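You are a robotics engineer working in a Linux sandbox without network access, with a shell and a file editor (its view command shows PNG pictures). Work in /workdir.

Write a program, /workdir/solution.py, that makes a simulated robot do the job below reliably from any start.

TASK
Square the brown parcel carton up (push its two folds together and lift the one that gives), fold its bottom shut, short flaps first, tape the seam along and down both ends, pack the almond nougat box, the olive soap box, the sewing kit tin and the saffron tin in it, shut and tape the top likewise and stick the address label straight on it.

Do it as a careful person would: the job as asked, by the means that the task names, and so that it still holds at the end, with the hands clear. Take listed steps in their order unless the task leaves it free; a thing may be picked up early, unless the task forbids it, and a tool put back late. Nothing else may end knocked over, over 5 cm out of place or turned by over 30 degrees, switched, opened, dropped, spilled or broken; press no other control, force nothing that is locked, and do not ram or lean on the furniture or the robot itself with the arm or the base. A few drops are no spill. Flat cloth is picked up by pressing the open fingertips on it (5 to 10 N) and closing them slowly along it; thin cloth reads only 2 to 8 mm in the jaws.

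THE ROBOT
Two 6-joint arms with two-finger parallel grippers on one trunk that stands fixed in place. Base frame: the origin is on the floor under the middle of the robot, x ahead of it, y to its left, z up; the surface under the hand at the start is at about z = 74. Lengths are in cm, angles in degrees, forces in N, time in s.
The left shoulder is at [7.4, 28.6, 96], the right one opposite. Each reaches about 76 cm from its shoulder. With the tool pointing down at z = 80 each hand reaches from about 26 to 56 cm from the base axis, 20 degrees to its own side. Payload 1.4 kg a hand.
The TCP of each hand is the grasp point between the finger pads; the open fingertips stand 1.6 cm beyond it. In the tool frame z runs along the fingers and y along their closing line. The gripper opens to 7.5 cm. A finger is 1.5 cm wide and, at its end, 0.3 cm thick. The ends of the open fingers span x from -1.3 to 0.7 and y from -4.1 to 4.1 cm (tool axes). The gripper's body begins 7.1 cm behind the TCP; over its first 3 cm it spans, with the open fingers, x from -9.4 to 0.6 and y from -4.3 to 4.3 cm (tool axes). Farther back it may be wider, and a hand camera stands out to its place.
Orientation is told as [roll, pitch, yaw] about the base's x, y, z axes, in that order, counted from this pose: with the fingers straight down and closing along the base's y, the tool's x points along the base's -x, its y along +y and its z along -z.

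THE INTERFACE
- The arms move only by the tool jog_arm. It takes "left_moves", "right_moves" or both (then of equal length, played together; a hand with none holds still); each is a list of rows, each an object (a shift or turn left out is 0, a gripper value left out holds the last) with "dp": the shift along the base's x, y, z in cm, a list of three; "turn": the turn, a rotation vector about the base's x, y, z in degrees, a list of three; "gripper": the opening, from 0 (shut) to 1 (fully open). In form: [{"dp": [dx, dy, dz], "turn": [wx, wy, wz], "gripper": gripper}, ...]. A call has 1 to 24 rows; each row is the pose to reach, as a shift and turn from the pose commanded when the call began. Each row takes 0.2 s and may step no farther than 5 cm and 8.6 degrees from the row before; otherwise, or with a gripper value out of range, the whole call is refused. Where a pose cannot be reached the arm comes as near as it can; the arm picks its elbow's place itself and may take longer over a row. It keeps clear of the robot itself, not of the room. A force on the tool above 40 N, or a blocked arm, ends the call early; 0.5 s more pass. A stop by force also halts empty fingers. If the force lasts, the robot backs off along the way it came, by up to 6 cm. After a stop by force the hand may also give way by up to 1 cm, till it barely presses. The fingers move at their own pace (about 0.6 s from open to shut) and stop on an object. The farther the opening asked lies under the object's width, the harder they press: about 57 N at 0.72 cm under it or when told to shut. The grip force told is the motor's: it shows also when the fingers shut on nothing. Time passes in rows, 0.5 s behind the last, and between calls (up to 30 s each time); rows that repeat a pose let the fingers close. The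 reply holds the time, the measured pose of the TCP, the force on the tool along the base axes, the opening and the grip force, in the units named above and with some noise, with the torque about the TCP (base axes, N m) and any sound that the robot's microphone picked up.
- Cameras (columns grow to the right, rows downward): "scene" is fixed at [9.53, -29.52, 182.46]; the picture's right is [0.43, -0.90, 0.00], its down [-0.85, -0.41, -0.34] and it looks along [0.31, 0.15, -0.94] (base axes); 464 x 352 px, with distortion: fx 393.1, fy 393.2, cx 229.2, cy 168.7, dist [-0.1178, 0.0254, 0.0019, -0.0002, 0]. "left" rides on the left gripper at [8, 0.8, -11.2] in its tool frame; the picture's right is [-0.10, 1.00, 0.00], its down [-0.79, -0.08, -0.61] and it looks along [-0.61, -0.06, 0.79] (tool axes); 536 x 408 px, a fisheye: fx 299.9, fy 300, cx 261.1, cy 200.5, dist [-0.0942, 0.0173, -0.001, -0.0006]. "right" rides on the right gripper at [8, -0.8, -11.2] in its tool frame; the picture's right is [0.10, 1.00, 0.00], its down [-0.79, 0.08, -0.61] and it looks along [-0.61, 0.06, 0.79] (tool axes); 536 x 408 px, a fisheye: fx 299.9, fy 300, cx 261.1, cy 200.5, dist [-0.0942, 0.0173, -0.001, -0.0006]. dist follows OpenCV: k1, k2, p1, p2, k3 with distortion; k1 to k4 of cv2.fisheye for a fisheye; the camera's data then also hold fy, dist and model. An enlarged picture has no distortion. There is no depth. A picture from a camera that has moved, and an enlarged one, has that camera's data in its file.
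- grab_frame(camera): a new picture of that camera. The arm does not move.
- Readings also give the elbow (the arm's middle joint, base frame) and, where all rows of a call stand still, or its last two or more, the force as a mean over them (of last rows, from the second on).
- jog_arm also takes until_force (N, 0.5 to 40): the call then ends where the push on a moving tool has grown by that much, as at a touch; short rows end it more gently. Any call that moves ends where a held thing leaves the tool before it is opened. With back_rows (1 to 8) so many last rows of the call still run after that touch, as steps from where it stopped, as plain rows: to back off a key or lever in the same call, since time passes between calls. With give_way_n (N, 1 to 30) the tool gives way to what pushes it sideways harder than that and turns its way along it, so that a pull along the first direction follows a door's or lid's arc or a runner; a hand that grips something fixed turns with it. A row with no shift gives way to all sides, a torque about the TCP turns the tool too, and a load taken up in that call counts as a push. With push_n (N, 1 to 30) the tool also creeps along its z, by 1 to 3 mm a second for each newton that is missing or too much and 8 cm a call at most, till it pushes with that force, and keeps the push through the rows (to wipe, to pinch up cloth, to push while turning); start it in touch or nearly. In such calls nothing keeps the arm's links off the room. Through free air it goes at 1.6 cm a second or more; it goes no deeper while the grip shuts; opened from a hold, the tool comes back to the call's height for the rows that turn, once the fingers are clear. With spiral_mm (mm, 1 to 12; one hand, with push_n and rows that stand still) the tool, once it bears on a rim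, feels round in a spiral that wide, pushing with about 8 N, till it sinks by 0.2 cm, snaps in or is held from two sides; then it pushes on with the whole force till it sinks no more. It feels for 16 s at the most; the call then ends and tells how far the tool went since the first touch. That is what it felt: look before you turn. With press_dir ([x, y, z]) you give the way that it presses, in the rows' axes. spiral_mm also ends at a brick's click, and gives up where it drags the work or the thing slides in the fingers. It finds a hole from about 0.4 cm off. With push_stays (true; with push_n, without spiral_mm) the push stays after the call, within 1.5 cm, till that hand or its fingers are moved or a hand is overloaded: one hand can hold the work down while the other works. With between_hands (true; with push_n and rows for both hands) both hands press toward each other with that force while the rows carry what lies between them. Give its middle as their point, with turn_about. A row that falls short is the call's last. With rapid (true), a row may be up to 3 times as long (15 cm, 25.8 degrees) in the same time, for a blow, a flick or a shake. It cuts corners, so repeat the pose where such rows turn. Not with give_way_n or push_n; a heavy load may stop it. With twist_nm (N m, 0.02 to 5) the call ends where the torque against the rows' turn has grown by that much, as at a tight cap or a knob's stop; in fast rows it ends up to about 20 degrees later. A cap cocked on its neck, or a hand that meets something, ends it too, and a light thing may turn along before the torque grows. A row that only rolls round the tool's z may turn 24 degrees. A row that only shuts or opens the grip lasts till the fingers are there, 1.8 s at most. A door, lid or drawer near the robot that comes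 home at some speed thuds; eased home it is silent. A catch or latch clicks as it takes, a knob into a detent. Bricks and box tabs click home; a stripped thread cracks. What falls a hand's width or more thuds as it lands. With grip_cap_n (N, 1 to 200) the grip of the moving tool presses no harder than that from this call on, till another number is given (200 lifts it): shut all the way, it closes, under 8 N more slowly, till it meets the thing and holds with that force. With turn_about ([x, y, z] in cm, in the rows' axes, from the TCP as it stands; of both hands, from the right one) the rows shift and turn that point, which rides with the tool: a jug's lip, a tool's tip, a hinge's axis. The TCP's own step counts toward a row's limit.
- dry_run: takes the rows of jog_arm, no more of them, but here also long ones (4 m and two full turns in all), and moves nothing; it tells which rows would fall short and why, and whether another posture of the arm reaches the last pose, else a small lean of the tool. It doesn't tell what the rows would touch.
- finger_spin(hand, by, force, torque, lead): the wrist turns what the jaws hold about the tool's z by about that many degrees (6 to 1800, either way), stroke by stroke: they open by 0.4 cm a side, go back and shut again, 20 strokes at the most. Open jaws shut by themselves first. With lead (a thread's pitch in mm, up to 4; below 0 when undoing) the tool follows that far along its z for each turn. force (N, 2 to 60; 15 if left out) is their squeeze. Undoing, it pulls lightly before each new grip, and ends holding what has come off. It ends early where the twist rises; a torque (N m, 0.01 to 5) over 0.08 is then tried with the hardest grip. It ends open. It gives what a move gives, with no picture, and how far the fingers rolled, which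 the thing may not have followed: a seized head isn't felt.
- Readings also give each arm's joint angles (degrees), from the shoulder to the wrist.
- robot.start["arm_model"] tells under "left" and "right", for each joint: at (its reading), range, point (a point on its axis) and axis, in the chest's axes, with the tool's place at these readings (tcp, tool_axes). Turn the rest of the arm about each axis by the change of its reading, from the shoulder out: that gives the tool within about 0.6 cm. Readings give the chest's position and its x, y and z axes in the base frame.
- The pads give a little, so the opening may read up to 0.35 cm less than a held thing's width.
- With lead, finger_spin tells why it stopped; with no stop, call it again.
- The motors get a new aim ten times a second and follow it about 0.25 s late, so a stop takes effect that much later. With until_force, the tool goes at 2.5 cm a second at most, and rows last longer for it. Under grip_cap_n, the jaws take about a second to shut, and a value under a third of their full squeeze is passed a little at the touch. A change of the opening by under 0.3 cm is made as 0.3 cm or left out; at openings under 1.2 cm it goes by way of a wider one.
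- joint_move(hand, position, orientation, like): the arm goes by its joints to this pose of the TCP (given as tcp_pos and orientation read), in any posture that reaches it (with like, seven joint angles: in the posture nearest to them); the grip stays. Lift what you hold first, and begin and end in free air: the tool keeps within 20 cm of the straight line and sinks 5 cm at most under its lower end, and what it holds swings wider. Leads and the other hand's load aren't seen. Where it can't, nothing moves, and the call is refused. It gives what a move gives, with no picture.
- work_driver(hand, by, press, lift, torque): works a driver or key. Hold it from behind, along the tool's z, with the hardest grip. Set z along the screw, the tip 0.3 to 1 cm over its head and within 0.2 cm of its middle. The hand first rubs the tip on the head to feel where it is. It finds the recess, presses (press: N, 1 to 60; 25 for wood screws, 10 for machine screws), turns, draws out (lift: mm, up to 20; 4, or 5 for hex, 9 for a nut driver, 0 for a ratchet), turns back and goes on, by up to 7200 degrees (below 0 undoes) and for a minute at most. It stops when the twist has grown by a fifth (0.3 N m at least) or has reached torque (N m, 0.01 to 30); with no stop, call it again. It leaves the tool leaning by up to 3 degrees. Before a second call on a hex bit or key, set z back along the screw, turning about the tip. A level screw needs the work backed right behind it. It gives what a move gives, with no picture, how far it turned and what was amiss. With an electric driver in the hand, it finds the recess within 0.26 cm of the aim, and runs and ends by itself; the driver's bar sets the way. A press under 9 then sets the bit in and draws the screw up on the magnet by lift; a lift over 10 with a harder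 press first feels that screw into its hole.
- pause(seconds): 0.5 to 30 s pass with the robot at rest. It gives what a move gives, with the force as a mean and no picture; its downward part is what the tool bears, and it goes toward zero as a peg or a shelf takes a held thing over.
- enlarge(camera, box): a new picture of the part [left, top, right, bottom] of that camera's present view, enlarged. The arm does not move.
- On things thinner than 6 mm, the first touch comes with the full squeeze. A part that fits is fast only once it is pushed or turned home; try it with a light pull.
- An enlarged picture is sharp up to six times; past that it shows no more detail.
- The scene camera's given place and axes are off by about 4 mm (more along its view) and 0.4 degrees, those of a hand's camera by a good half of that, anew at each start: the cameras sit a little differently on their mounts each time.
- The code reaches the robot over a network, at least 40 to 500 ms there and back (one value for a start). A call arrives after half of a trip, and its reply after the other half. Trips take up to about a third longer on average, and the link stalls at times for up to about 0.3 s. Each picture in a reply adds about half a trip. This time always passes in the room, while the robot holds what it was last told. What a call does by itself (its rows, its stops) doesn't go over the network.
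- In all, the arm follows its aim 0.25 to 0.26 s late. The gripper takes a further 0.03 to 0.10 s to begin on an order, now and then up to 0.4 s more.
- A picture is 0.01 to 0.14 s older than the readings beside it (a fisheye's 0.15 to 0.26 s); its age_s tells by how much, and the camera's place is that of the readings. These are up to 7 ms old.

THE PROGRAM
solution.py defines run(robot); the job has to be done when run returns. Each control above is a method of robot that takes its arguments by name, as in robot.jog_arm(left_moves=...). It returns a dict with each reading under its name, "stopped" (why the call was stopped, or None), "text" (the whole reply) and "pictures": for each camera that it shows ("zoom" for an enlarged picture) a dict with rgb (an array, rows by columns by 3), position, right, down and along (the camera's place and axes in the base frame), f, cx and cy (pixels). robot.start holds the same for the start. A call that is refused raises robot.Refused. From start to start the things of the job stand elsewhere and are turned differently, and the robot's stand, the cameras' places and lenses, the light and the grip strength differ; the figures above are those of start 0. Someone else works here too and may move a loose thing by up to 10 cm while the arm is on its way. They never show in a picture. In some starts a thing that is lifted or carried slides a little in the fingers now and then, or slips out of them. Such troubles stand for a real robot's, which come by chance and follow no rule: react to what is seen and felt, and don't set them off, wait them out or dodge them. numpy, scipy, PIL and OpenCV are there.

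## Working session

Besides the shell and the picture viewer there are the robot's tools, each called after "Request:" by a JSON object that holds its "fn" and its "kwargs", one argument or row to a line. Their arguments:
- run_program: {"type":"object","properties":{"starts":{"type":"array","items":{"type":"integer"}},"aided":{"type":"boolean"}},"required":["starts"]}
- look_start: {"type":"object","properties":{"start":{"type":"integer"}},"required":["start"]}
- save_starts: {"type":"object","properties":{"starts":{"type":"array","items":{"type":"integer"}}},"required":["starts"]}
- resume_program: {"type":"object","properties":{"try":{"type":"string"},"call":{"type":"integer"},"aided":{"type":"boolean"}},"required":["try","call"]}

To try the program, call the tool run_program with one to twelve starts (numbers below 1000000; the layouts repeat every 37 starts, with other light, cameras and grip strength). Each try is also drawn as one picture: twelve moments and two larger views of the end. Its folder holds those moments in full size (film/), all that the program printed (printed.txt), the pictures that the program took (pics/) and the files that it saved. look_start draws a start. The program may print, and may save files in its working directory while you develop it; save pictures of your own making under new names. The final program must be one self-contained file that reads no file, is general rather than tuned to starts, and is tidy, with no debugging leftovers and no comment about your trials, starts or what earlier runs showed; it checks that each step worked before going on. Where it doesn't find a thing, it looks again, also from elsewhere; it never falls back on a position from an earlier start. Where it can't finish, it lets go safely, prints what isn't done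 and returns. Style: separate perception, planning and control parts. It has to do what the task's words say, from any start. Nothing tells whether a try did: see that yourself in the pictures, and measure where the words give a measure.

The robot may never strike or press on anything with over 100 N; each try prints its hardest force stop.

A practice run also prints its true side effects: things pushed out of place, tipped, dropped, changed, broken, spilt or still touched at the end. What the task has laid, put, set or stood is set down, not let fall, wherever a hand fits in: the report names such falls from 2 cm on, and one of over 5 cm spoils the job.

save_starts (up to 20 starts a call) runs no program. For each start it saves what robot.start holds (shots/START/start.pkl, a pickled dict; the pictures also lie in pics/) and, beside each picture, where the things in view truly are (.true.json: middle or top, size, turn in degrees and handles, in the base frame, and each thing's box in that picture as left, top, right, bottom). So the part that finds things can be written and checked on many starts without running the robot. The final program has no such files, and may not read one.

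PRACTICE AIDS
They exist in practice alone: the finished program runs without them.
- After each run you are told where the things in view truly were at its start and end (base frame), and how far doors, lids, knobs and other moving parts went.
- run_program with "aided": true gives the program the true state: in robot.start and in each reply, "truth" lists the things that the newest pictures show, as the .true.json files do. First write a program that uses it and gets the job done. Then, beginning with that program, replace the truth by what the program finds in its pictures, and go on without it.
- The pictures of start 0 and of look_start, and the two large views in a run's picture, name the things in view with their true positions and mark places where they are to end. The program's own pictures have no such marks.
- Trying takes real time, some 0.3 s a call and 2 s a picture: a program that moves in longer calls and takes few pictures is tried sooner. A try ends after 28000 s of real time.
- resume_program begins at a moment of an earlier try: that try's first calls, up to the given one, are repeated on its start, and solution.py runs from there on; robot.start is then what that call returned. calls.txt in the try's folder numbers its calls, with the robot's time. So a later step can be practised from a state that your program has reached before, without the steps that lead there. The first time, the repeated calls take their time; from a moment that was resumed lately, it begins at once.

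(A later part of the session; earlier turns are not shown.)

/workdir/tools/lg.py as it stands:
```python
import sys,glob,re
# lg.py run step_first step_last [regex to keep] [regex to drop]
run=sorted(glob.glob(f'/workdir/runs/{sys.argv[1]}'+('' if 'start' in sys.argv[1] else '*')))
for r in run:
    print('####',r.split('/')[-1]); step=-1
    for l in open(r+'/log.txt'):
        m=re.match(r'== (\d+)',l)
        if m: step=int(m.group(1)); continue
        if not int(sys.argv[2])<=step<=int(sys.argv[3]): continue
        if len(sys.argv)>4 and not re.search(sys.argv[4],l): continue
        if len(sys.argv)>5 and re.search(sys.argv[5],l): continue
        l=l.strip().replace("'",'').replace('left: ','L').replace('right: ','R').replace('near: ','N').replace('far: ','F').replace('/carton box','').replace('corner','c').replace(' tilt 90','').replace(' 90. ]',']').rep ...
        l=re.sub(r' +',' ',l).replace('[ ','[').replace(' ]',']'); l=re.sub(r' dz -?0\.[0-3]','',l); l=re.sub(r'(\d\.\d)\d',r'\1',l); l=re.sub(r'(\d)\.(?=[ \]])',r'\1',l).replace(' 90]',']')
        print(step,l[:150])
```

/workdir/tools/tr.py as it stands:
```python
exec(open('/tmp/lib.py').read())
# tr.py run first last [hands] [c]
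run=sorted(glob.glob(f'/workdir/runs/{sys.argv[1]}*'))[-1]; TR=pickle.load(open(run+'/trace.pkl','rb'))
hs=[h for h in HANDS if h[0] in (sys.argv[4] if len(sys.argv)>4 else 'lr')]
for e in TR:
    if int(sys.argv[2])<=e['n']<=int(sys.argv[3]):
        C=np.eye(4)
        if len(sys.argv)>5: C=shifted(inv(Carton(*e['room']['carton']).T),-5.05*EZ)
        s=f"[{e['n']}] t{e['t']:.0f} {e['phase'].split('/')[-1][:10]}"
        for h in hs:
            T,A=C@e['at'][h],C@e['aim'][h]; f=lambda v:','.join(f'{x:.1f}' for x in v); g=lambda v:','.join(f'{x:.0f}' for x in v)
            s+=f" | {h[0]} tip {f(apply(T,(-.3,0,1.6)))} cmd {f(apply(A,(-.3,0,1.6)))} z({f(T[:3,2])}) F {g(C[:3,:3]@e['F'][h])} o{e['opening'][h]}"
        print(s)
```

```bash
cd /workdir; export OMP_NUM_THREADS=1 OPENBLAS_NUM_THREADS=1; python3 tools/tr.py 132_start2 425 431 l; python3 tools/tr.py 132_start16 421 427 l; python3 tools/tr.py 132_start35 355 361 l;  python3 tools/tr.py 132_start35 122 126 l; python3 tools/lg.py 132_start9 9 9 'break' | head -4; python3 tools/tr.py 132_start9 28 36 r
```

```text
[421] t956 travel | l tip 47.7,45.1,89.9 cmd 47.6,45.5,89.7 z(0.1,0.0,-1.0) F -0,-1,0 o4.51
[424] t966 travel | l tip 38.4,50.9,82.5 cmd 38.4,51.0,82.4 z(0.8,0.5,-0.4) F -2,1,2 o4.51
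[425] t968 stick_labe | l tip 42.0,49.1,82.3 cmd 42.0,49.3,82.4 z(0.8,0.5,-0.4) F -1,-0,1 o4.51
[426] t970 stick_labe | l tip 42.3,49.1,83.0 cmd 42.0,49.3,82.4 z(0.8,0.5,-0.4) F -2,-1,0 o0.03
[427] t974 stick_labe | l tip 42.0,49.1,92.9 cmd 42.0,49.3,93.4 z(0.8,0.5,-0.4) F -1,0,-1 o0.03
[355] t888 travel | l tip 57.8,35.2,82.4 cmd 57.9,35.0,82.4 z(0.2,0.0,-1.0) F 8,0,0 o5.48
[357] t890 take_gun | l tip 57.6,35.2,75.3 cmd 57.9,35.0,75.4 z(0.2,0.0,-1.0) F -1,-1,1 o5.48
[358] t894 take_gun | l tip 57.7,35.2,75.1 cmd 57.9,35.0,75.4 z(0.2,0.0,-1.0) F 2,0,1 o2.2
[359] t899 take_gun | l tip 56.5,34.9,96.4 cmd 58.1,35.1,99.3 z(0.5,0.0,-0.9) F 3,0,-2 o2.2
[360] t905 take_gun | l tip 53.9,34.9,120.4 cmd 53.9,34.9,120.4 z(0.8,0.0,0.5) F 1,-0,1 o0.0
[361] t907 take_gun | l tip 54.0,34.8,120.3 cmd 53.9,34.9,120.4 z(0.8,0.0,0.5) F 0,-1,-0 o0.0
[122] t321 take_gun | l tip 56.1,34.7,75.6 cmd 56.2,34.8,75.3 z(0.1,0.0,-1.0) F -4,-1,1 o5.52
[123] t326 take_gun | l tip 56.0,34.8,75.3 cmd 56.2,34.8,75.3 z(0.1,0.0,-1.0) F -2,-1,-0 o2.2
[124] t330 take_gun | l tip 56.0,34.7,97.3 cmd 57.1,35.0,99.3 z(0.5,0.0,-0.9) F 8,1,1 o2.2
[126] t337 take_gun | l tip 55.6,34.9,116.2 cmd 53.9,34.8,121.3 z(0.9,0.1,0.4) F -3,-0,-4 o2.2
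#### 132_start9
9 [306] break_creases [1.8 1.1 0.2] c 87.9 {L9,R19,N1,F-1} [-0 -9.3 1.6] [0.2 13.6 3.9]
9 [308] break_creases [1.8 1.1 0.2] c 87.9 {L4,R6,N1,F-1} [-0.2 -10.6 6.1] [0.2 14 3.9]
9 [310] break_creases [1.1 0.5 0.5] c 87.9 {R7,L66,N1,F-1} [0.3 5.8 3.6] [-0.1 -10.6 2.5]
[28] t84 carry | r tip 34.3,-4.3,92.8 cmd 33.6,-5.2,90.8 z(0.7,0.5,-0.4) F -1,0,2 o1.96
[29] t88 carry | r tip 39.3,-2.9,103.2 cmd 39.0,-2.6,102.6 z(0.8,0.3,-0.5) F -2,-3,-3 o0.38
[30] t90 carry | r tip 39.2,-2.8,103.3 cmd 39.0,-2.6,102.6 z(0.8,0.3,-0.5) F -1,-1,-0 o0.32
[31] t94 carry | r tip 49.3,-9.6,101.5 cmd 48.0,-9.2,99.2 z(0.5,0.3,-0.8) F 2,0,7 o0.28
[32] t96 carry | r tip 49.9,-9.5,101.3 cmd 47.8,-9.5,97.6 z(0.5,0.3,-0.8) F 1,-1,8 o0.28
[33] t97 carry | r tip 49.9,-9.7,101.4 cmd 49.9,-9.7,101.4 z(0.5,0.3,-0.8) F -2,-0,0 o3.5
[34] t99 carry | r tip 46.1,-9.6,100.2 cmd 47.8,-9.5,103.9 z(0.4,0.3,-0.9) F -1,-1,-1 o3.5
[36] t105 travel | r tip 16.7,-50.8,101.2 cmd 18.6,-50.9,104.8 z(0.3,-0.4,-0.9) F 1,-0,0 o3.5
```

```bash
cd /workdir; ls; wc -l prog/*.py dev/*.py tools/*.py; cat build.sh
```

```text
__pycache__
build.sh
dev
mk.sh
mont.py
pics
prog
res.py
runs
shots
solution.py
src
start0
tools
v
   198 prog/a_geom.py
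   124 prog/b_things.py
   101 prog/c_see.py
   154 prog/d_plan.py
   469 prog/d_strokes.py
   164 prog/e_control.py
   459 prog/g_job.py
     2 dev/layouts.py
   120 dev/log.py
    13 dev/probe.py
    65 dev/truth_eyes.py
     6 tools/ed.py
    51 tools/fake.py
    14 tools/lg.py
    34 tools/lib.py
    11 tools/m.py
     5 tools/mklayouts.py
     5 tools/res.py
    13 tools/rl.py
    13 tools/tr.py
  2021 total
#!/bin/bash
# build.sh [extra dev files...] ; stdin is put before the dev files
cd /workdir; cat prog/[a-h]_*.py - "$@" > solution.py; python3 -m py_compile solution.py
```

```bash
cd /workdir; cat prog/a_geom.py prog/b_things.py prog/c_see.py
```

```text
import itertools
import math

import cv2
import numpy as np
from scipy import ndimage, optimize
from scipy.sparse.csgraph import dijkstra
from scipy.spatial.distance import cdist
from scipy.spatial.transform import Rotation

# ======================================================================================
# Geometry: poses are 4x4 matrices in the base frame, lengths in cm, angles in degrees
# ======================================================================================

TABLE = 74.0
EX, EY, EZ = np.eye(3)
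TOOL_DOWN = np.diag([-1.0, 1.0, -1.0])
HANDS = ("left", "right")


def vec(*v):
    return np.array(v, float)


def unit(v):
    v = np.asarray(v, float)
    return v / math.sqrt(v @ v)


def sind(a):
    return np.sin(np.radians(a))


def cosd(a):
    return np.cos(np.radians(a))


def wrap(a, period=360.0):
    return (a + period / 2) % period - period / 2


def rot(axis, angle):
    x, y, z = unit(axis)
    c, s = math.cos(math.radians(angle)), math.sin(math.radians(angle))
    v = 1 - c
    return np.array([[c + x * x * v, x * y * v - z * s, x * z * v + y * s],
                     [y * x * v + z * s, c + y * y * v, y * z * v - x * s],
                     [z * x * v - y * s, z * y * v + x * s, c + z * z * v]])


def from_rotvec(w):
    return Rotation.from_rotvec(w, degrees=True).as_matrix()


def rotvec(R):
    return Rotation.from_matrix(R).as_rotvec(degrees=True)


def pose(p=(0, 0, 0), R=np.eye(3)):
    T = np.eye(4)
    T[:3, :3], T[:3, 3] = R, p
    return T


def inv(T):
    return pose(-T[:3, :3].T @ T[:3, 3], T[:3, :3].T)


def apply(T, points):
    return np.asarray(points, float) @ T[:3, :3].T + T[:3, 3]


def shifted(T, d):
    return pose(T[:3, 3] + np.asarray(d, float), T[:3, :3])


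def turn_about(point, axis, angle):
    R = rot(axis, angle)
    return pose(np.asarray(point, float) - R @ np.asarray(point, float), R)


def blend(A, B, s):
    w = rotvec(B[:3, :3] @ A[:3, :3].T)
    return pose(A[:3, 3] + s * (B[:3, 3] - A[:3, 3]), from_rotvec(s * w) @ A[:3, :3])


def apart(A, B):
    """Distance and angle between two poses."""
    return np.linalg.norm(A[:3, 3] - B[:3, 3]), np.linalg.norm(rotvec(B[:3, :3] @ A[:3, :3].T))


def tool_axes(z, y):
    """Tool orientation with the fingers along z, closing as nearly along y as they can."""
    z = unit(z)
    y = unit(np.asarray(y, float) - z * (z @ np.asarray(y, float)))
    return np.column_stack([np.cross(y, z), y, z])


def down(yaw=0.0, lean=0.0, side=0.0):
    """Fingers down at this yaw; lean swings them away from the camera's side, side to the left."""
    return rot(EZ, yaw) @ rot(EX, side) @ rot(EY, -lean) @ TOOL_DOWN


def yaw_of(v):
    return math.degrees(math.atan2(v[1], v[0]))


def heading(yaw):
    return vec(cosd(yaw), sind(yaw), 0.0)


# ======================================================================================
# Arm kinematics. Joints: base yaw, shoulder, elbow, wrist pitch, wrist yaw, roll
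# ======================================================================================

ARM_FOOT = {"left": vec(6, 30, 96), "right": vec(6, -30, 96)}
MIRROR = {"left": -1.0, "right": 1.0}
JOINT_LOW = vec(-148, -88, 2, -88, 2, -118)
JOINT_HIGH = vec(173, 118, 167, 88, 178, 118)
SHOULDER_OUT, UPPER_ARM, FOREARM, WRIST_LINK = 2.0, 26.4, (24.5, 6.0), 7.4
WRIST_TO_TCP = vec(4.4, 0.0, 16.63)
FLANGE_AXES = np.array([[0.0, 0, 1], [0, 1, 0], [-1, 0, 0]])


def arm_frames(hand, q):
    """Frames at the foot, shoulder, elbow, wrist pitch joint, wrist centre and TCP."""
    m = MIRROR[hand]
    foot = pose(ARM_FOOT[hand], rot(EZ, m * q[0]))
    shoulder = foot @ pose((SHOULDER_OUT, 0, 0), rot(EY, q[1]))
    elbow = shoulder @ pose((0, 0, UPPER_ARM), rot(EY, q[2] - 90))
    pitch = elbow @ pose((FOREARM[0], 0, FOREARM[1]), rot(EY, q[3]))
    wrist = pitch @ pose((WRIST_LINK, 0, 0), rot(EZ, -m * (q[4] - 90)))
    tcp = wrist @ pose(R=rot(EX, m * q[5]) @ FLANGE_AXES) @ pose(WRIST_TO_TCP)
    return foot, shoulder, elbow, pitch, wrist, tcp


def joints_for(hand, T):
    """Elbow-up joint angles for a TCP pose and their least distance to a limit (below 0: out of reach)."""
    m = MIRROR[hand]
    w = T[:3, 3] - T[:3, :3] @ WRIST_TO_TCP - ARM_FOOT[hand]
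    a = math.atan2(w[1], w[0])
    c, s = math.cos(a), math.sin(a)
    R = np.array([[c, s, 0], [-s, c, 0], [0, 0, 1]]) @ T[:3, :3]
    z = R[:, 2]
    swing = math.asin(max(-1.0, min(1.0, z[1])))
    phi = math.atan2(-z[2], z[0])
    if phi < -math.pi / 2:
        phi += 2 * math.pi
    up = vec(math.sin(phi), 0, math.cos(phi))
    roll = math.atan2(R[:, 1] @ up, -R[:, 0] @ up)
    r = math.hypot(w[0], w[1]) - SHOULDER_OUT - WRIST_LINK * math.cos(phi)
    h = w[2] + WRIST_LINK * math.sin(phi)
    fore, d = math.hypot(*FOREARM), math.hypot(r, h)
    spare = UPPER_ARM + fore - d
    bend = math.acos(max(-1.0, min(1.0, (d * d - UPPER_ARM ** 2 - fore ** 2) / (2 * UPPER_ARM * fore))))
    q2 = math.atan2(r, h) - math.atan2(fore * math.sin(bend), UPPER_ARM + fore * math.cos(bend))
    q3 = bend + math.atan2(FOREARM[1], FOREARM[0])
    q = np.degrees([m * a, q2, q3, phi - q2 - q3 + math.pi / 2, math.pi / 2 - m * swing, m * roll])
    return q, min(np.min(q - JOINT_LOW), np.min(JOINT_HIGH - q), spare * 6.0)


def reach(hand, T):
    return joints_for(hand, T)[1]


JOINT_STIFFNESS = vec(80, 80, 80, 10, 10, 10)


def jacobian(hand, q):
    """Maps joint turns (rad) to the TCP's shift (m) and turn (rad)."""
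    m = MIRROR[hand]
    foot, shoulder, elbow, pitch, wrist, tcp = arm_frames(hand, q)
    joints = [(foot, m * EZ), (shoulder, EY), (elbow, EY), (pitch, EY), (wrist, -m * EZ), (wrist, m * EX)]
    J = np.zeros((6, 6))
    for i, (T, a) in enumerate(joints):
        J[3:, i] = T[:3, :3] @ a
        J[:3, i] = np.cross(J[3:, i], tcp[:3, 3] - T[:3, 3]) / 100
    return J


def exerting(hand, T, loads):
    """The pose to command so that the soft arm stands at T while it exerts these (force, point) loads."""
    if not loads:
        return T
    q = joints_for(hand, T)[0]
    wrench = sum(np.concatenate([force, np.cross((point - T[:3, 3]) / 100, force)]) for force, point in loads)
    bent = q + np.degrees(jacobian(hand, q).T @ wrench / JOINT_STIFFNESS)
    return arm_frames(hand, bent)[-1] @ inv(arm_frames(hand, q)[-1]) @ T


def pressing(hand, T, force, point=None):
    return exerting(hand, T, [(np.asarray(force, float), T[:3, 3] if point is None else np.asarray(point, float))])


def joint_path(hand, A, B, count=12):
    """Poses from A to B along which every joint turns steadily."""
    qa, qb = joints_for(hand, A)[0], joints_for(hand, B)[0]
    return [arm_frames(hand, qa + (qb - qa) * k / count)[-1] for k in range(1, count)] + [B]


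# ======================================================================================
# The things of the job. A block is a (frame, half sizes) pair, a ball (x, y, z, radius)
# ======================================================================================

def block(T, size):
    return T, np.asarray(size, float) / 2


def span(low, high):
    return block(pose((vec(*low) + vec(*high)) / 2), vec(*high) - vec(*low))


def placed(T, balls):
    return np.column_stack([apply(T, balls[:, :3]), balls[:, 3]])


def level(x, y, z, yaw):
    return pose((x, y, z), rot(EZ, yaw))


LONG, SHORT, WALL, FLAP, CARD, FLAT = 24.35, 17.35, 10.1, 8.5, 0.35, 41.2
TOP, END = WALL / 2 + CARD, (LONG + CARD) / 2
SIDES = {"left": (EY, LONG), "right": (-EY, LONG), "far": (EX, SHORT), "near": (-EX, SHORT)}


class Carton:
    """The squared carton. Its frame lies amid the walls, y along the long ones, z along the tube.

    place is (x, y, yaw, tilt): at tilt 0 it lies with its +z end to the robot, at 90 it stands.
    upper and lower hold how far the flaps at its +z and -z ends are folded in (90: shut)."""

    def __init__(self, place, upper=0.0, lower=0.0):
        self.place, self.lower = vec(*place), lower
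        self.upper = dict(upper) if isinstance(upper, dict) else dict.fromkeys(SIDES, upper)
        x, y, self.yaw, tilt = self.place
        height = (SHORT + CARD) / 2 * cosd(tilt) + (TOP if lower else WALL / 2 + FLAP) * sind(tilt)
        self.T = pose((x, y, TABLE + height), rot(EZ, self.yaw) @ rot(EY, tilt - 90))

    def moved(self, place):
        return Carton(place, self.upper, self.lower)

    def folded(self, **angles):
        return Carton(self.place, {**self.upper, **angles}, self.lower)

    def shut(self):
        return Carton(self.place, 90, self.lower)

    def outward(self, side):
        return self.T[:3, :3] @ SIDES[side][0]

    def flap_frame(self, side, angle, end=1):
        """Frame on a flap's crease: z along the flap, x out of its outer face."""
        out, across = SIDES[side]
        x, z = out * cosd(angle) + end * EZ * sind(angle), end * EZ * cosd(angle) - out * sind(angle)
        lift = CARD * (side in ("near", "far"))
        return self.T @ pose(out * across / 2 + end * EZ * (WALL / 2 + lift), np.column_stack([x, np.cross(z, x), z]))

    def blocks(self, without=()):
        found = []
        for side, (out, across) in SIDES.items():
            width = LONG + SHORT - across
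            found.append(block(pose(apply(self.T, out * across / 2), self.flap_frame(side, 0)[:3, :3]), (CARD, width, WALL)))
            flaps = [self.flap_frame(side, self.lower, -1)] + [self.flap_frame(side, self.upper[side])] * (side not in without)
            found += [block(frame @ pose((0, 0, FLAP / 2)), (CARD, width, FLAP)) for frame in flaps]
        return found


# The tape gun's frame has x from the handle to the roller and z along the roller.
ROLLER, ROLLER_RADIUS, ROLL, HANDLE = vec(14.1, -5.1, 0), 1.25, vec(3.7, 0.9, 0), vec(-9.0, -1.7, 0)
GUN_WEIGHT, GUN_MIDDLE, GUN_HEIGHT, HANDLE_WIDTH = 4.0, vec(2, 0, 0), 5.8, 2.2
GUN_BODY = np.array([(x, -1.7, 0, 1.6) for x in (-14, -11, -8, -5)] + [(9.5, -4, 0, 2.9)]
                    + [(3.7 + 3.4 * cosd(a), 0.9 + 3.4 * sind(a), z, 2.0) for a in range(0, 360, 45) for z in (-0.9, 0.9)])


def gun_blocks(gun):
    return [block(gun @ pose(middle), size) for middle, size in
            ((HANDLE, (13, 3, 3)), (ROLL, (11, 11, GUN_HEIGHT)), ((12, -3.5, 0), (7, 6, GUN_HEIGHT)))]


# A good's frame lies in its middle, y along its length.
NOUGAT, SOAP, SEWING, SAFFRON = "almond nougat box", "olive soap box", "sewing kit tin", "saffron tin"
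GOODS = {NOUGAT: (5.0, 12.5, 2.6), SOAP: (5.4, 8.5, 3.4), SEWING: (5.6, 9.2, 2.4), SAFFRON: (4.6, 6.6, 2.4)}

# The label's frame lies in its middle, x along its length away from the end that overhangs the feeder.
LABEL, FEEDER_HEIGHT = vec(11.4, 7.6), 7.5


def feeder_blocks(label):
    return [block(label @ pose((2.7, 0, -FEEDER_HEIGHT / 2 - 0.1)), (11.8, 12, FEEDER_HEIGHT))]


def leaflet_blocks(foot, end):
    """The leaflets that lean back behind the work, from the left end of their foot on to the right."""
    return [block(pose((foot, end - 50, TABLE), rot(EY, 32)) @ pose((5, 0, 15.5)), (10, 100, 31.5))]


TRUNK_FRONT = 17.0


class Room:
    """What is known to stand around: lists of blocks by name, the poses of loose things, and the carton."""

    def __init__(self):
        self.things = {"table": [span((17, -120, 60), (120, 80, TABLE))],
                       "trunk": [span((-20, -52, 60), (TRUNK_FRONT, 52, 86)), span((-20, -5, 60), (-1, 5, 170))],
                       "wall": [span((-40, 42, 60), (120, 90, 170))]}
        self.poses, self.carton, self.near_edge = {}, None, 17.0

    def put(self, name, T):
        self.poses[name] = T
        self.things[name] = ([block(T, GOODS[name])] if name in GOODS else gun_blocks(T) if name == "gun" else
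                             feeder_blocks(T) if name == "label" else [block(T, (WALL + 2 * FLAP, FLAT, 2))])

    def take(self, name):
        self.things.pop(name, None)
        return self.poses[name]

    def blocks(self, without=()):
        found = [b for name, blocks in self.things.items() if name not in without for b in blocks]
        if self.carton is not None and "carton" not in without:
            found += self.carton.blocks(without)
        return found


# ======================================================================================
# Perception
# ======================================================================================

class Camera:
    """A picture with its camera model."""

    def __init__(self, data):
        self.rgb = np.asarray(data["rgb"], np.uint8) if "rgb" in data else None
        self.T = pose(data["position"], Rotation.from_matrix(
            np.column_stack([data["right"], data["down"], data["along"]])).as_matrix())
        self.f = vec(data["f"], data.get("fy", data["f"]))
        self.c = vec(data["cx"], data["cy"])
        self.dist = np.array(data.get("dist", [0.0] * 5), float)
        self.fisheye = data.get("model") == "fisheye"

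    def project(self, points):
        p = apply(inv(self.T), points)
        k = self.dist
        if self.fisheye:
            r = np.maximum(np.hypot(p[..., 0], p[..., 1]), 1e-9)
            t = np.minimum(np.arctan2(r, p[..., 2]), 1.6)
            t2 = t * t
            xy = p[..., :2] * (t * (1 + t2 * (k[0] + t2 * (k[1] + t2 * (k[2] + t2 * k[3])))) / r)[..., None]
        else:
            z = np.maximum(p[..., 2], 1e-3)
            x, y = p[..., 0] / z, p[..., 1] / z
            r2 = np.minimum(x * x + y * y, 1.5)
            s = 1 + r2 * (k[0] + r2 * (k[1] + r2 * k[4]))
            xy = np.stack([x * s + 2 * k[2] * x * y + k[3] * (r2 + 2 * x * x),
                           y * s + k[2] * (r2 + 2 * y * y) + 2 * k[3] * x * y], -1)
        return xy * self.f + self.c

    def rays(self, pixels):
        pixels = np.asarray(pixels, float)
        xy = (pixels - self.c) / self.f
        k = self.dist
        if self.fisheye:
            r = np.maximum(np.linalg.norm(xy, axis=-1), 1e-9)
            t = r.copy()
            for _ in range(12):
                t2 = t * t
                t = np.minimum(r / (1 + t2 * (k[0] + t2 * (k[1] + t2 * (k[2] + t2 * k[3])))), 1.6)
            d = np.concatenate([xy * (np.sin(t) / r)[..., None], np.cos(t)[..., None]], -1)
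        else:
            K = np.eye(3)
            xy = cv2.undistortPoints(xy.reshape(-1, 1, 2), K, k).reshape(xy.shape)
            d = np.concatenate([xy, np.ones_like(xy[..., :1])], -1)
            d /= np.linalg.norm(d, axis=-1, keepdims=True)
        return d @ self.T[:3, :3].T

    def on_plane(self, pixels, z):
        d = self.rays(pixels)
        return self.T[:3, 3] + d * ((z - self.T[2, 3]) / d[..., 2])[..., None]


class Plan:
    """A picture redrawn as a map of the level plane at height z; rows run along x, columns along y."""

    def __init__(self, camera, z, low=(10, -70), high=(90, 70), cell=0.3):
        self.low, self.cell = vec(*low), cell
        self.x, self.y = np.meshgrid(*(np.arange(a, b, cell) for a, b in zip(low, high)), indexing="ij")
        uv = camera.project(np.stack([self.x, self.y, np.full_like(self.x, z)], -1)).astype(np.float32)
        self.rgb = cv2.remap(camera.rgb, uv[..., 0], uv[..., 1], cv2.INTER_LINEAR).astype(np.float32)
        self.seen = ((uv > 0) & (uv < vec(*camera.rgb.shape[1::-1]) - 1)).all(axis=-1)


def tint(rgb):
    """Log ratios of red and of blue to green: the same in light and shade."""
    logs = np.log(np.asarray(rgb, np.float32) + 6)
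    return logs[..., ::2] - logs[..., 1:2]


def table_tint(plan):
    """The commonest greenish tint of a map of the table."""
    tints = tint(cv2.blur(plan.rgb, (3, 3)))[plan.seen & (plan.rgb[..., 1] > 35) & (plan.x > 25)]
    tints = tints[tints.sum(axis=1) < -0.16]
    counts, *edges = np.histogram2d(*tints.T, bins=60, range=[(-0.9, 0.3), (-0.8, 0.4)])
    peak = np.unravel_index(np.argmax(ndimage.gaussian_filter(counts, 1.5)), counts.shape)
    return vec(edges[0][peak[0]], edges[1][peak[1]]) + 0.01


def step_in(profile, width):
    """The index at which a profile rises most."""
    kernel = np.r_[np.ones(width), -np.ones(width)]
    return int(np.argmax(np.convolve(profile, kernel, "valid"))) + width


def find_bounds(camera):
    """The table's near edge (x), its left edge (y), and the foot (x) and left end (y) of the leaflet that stands on it."""
    plan = Plan(camera, TABLE)
    bare = (np.linalg.norm(tint(cv2.blur(plan.rgb, (3, 3))) - table_tint(plan), axis=-1) < 0.11) & plan.seen
    x, y = plan.x[:, 0], plan.y[0]
    near = x[step_in(bare[x < 42][:, y < 42].mean(axis=1), 8)]
    left = y[::-1][step_in(bare[x > near + 2][:, y > 36].mean(axis=0)[::-1], 8)]
    beyond = x > near + 30
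    foot = x[::-1][step_in(bare[beyond][:, (y > left - 75) & (y < left - 45)].mean(axis=1)[::-1], 6)]
    end = y[step_in(bare[(x > foot + 0.5) & (x < foot + 3)].mean(axis=0) * (y > left - 55), 10)]
    return near, left, foot, end
```

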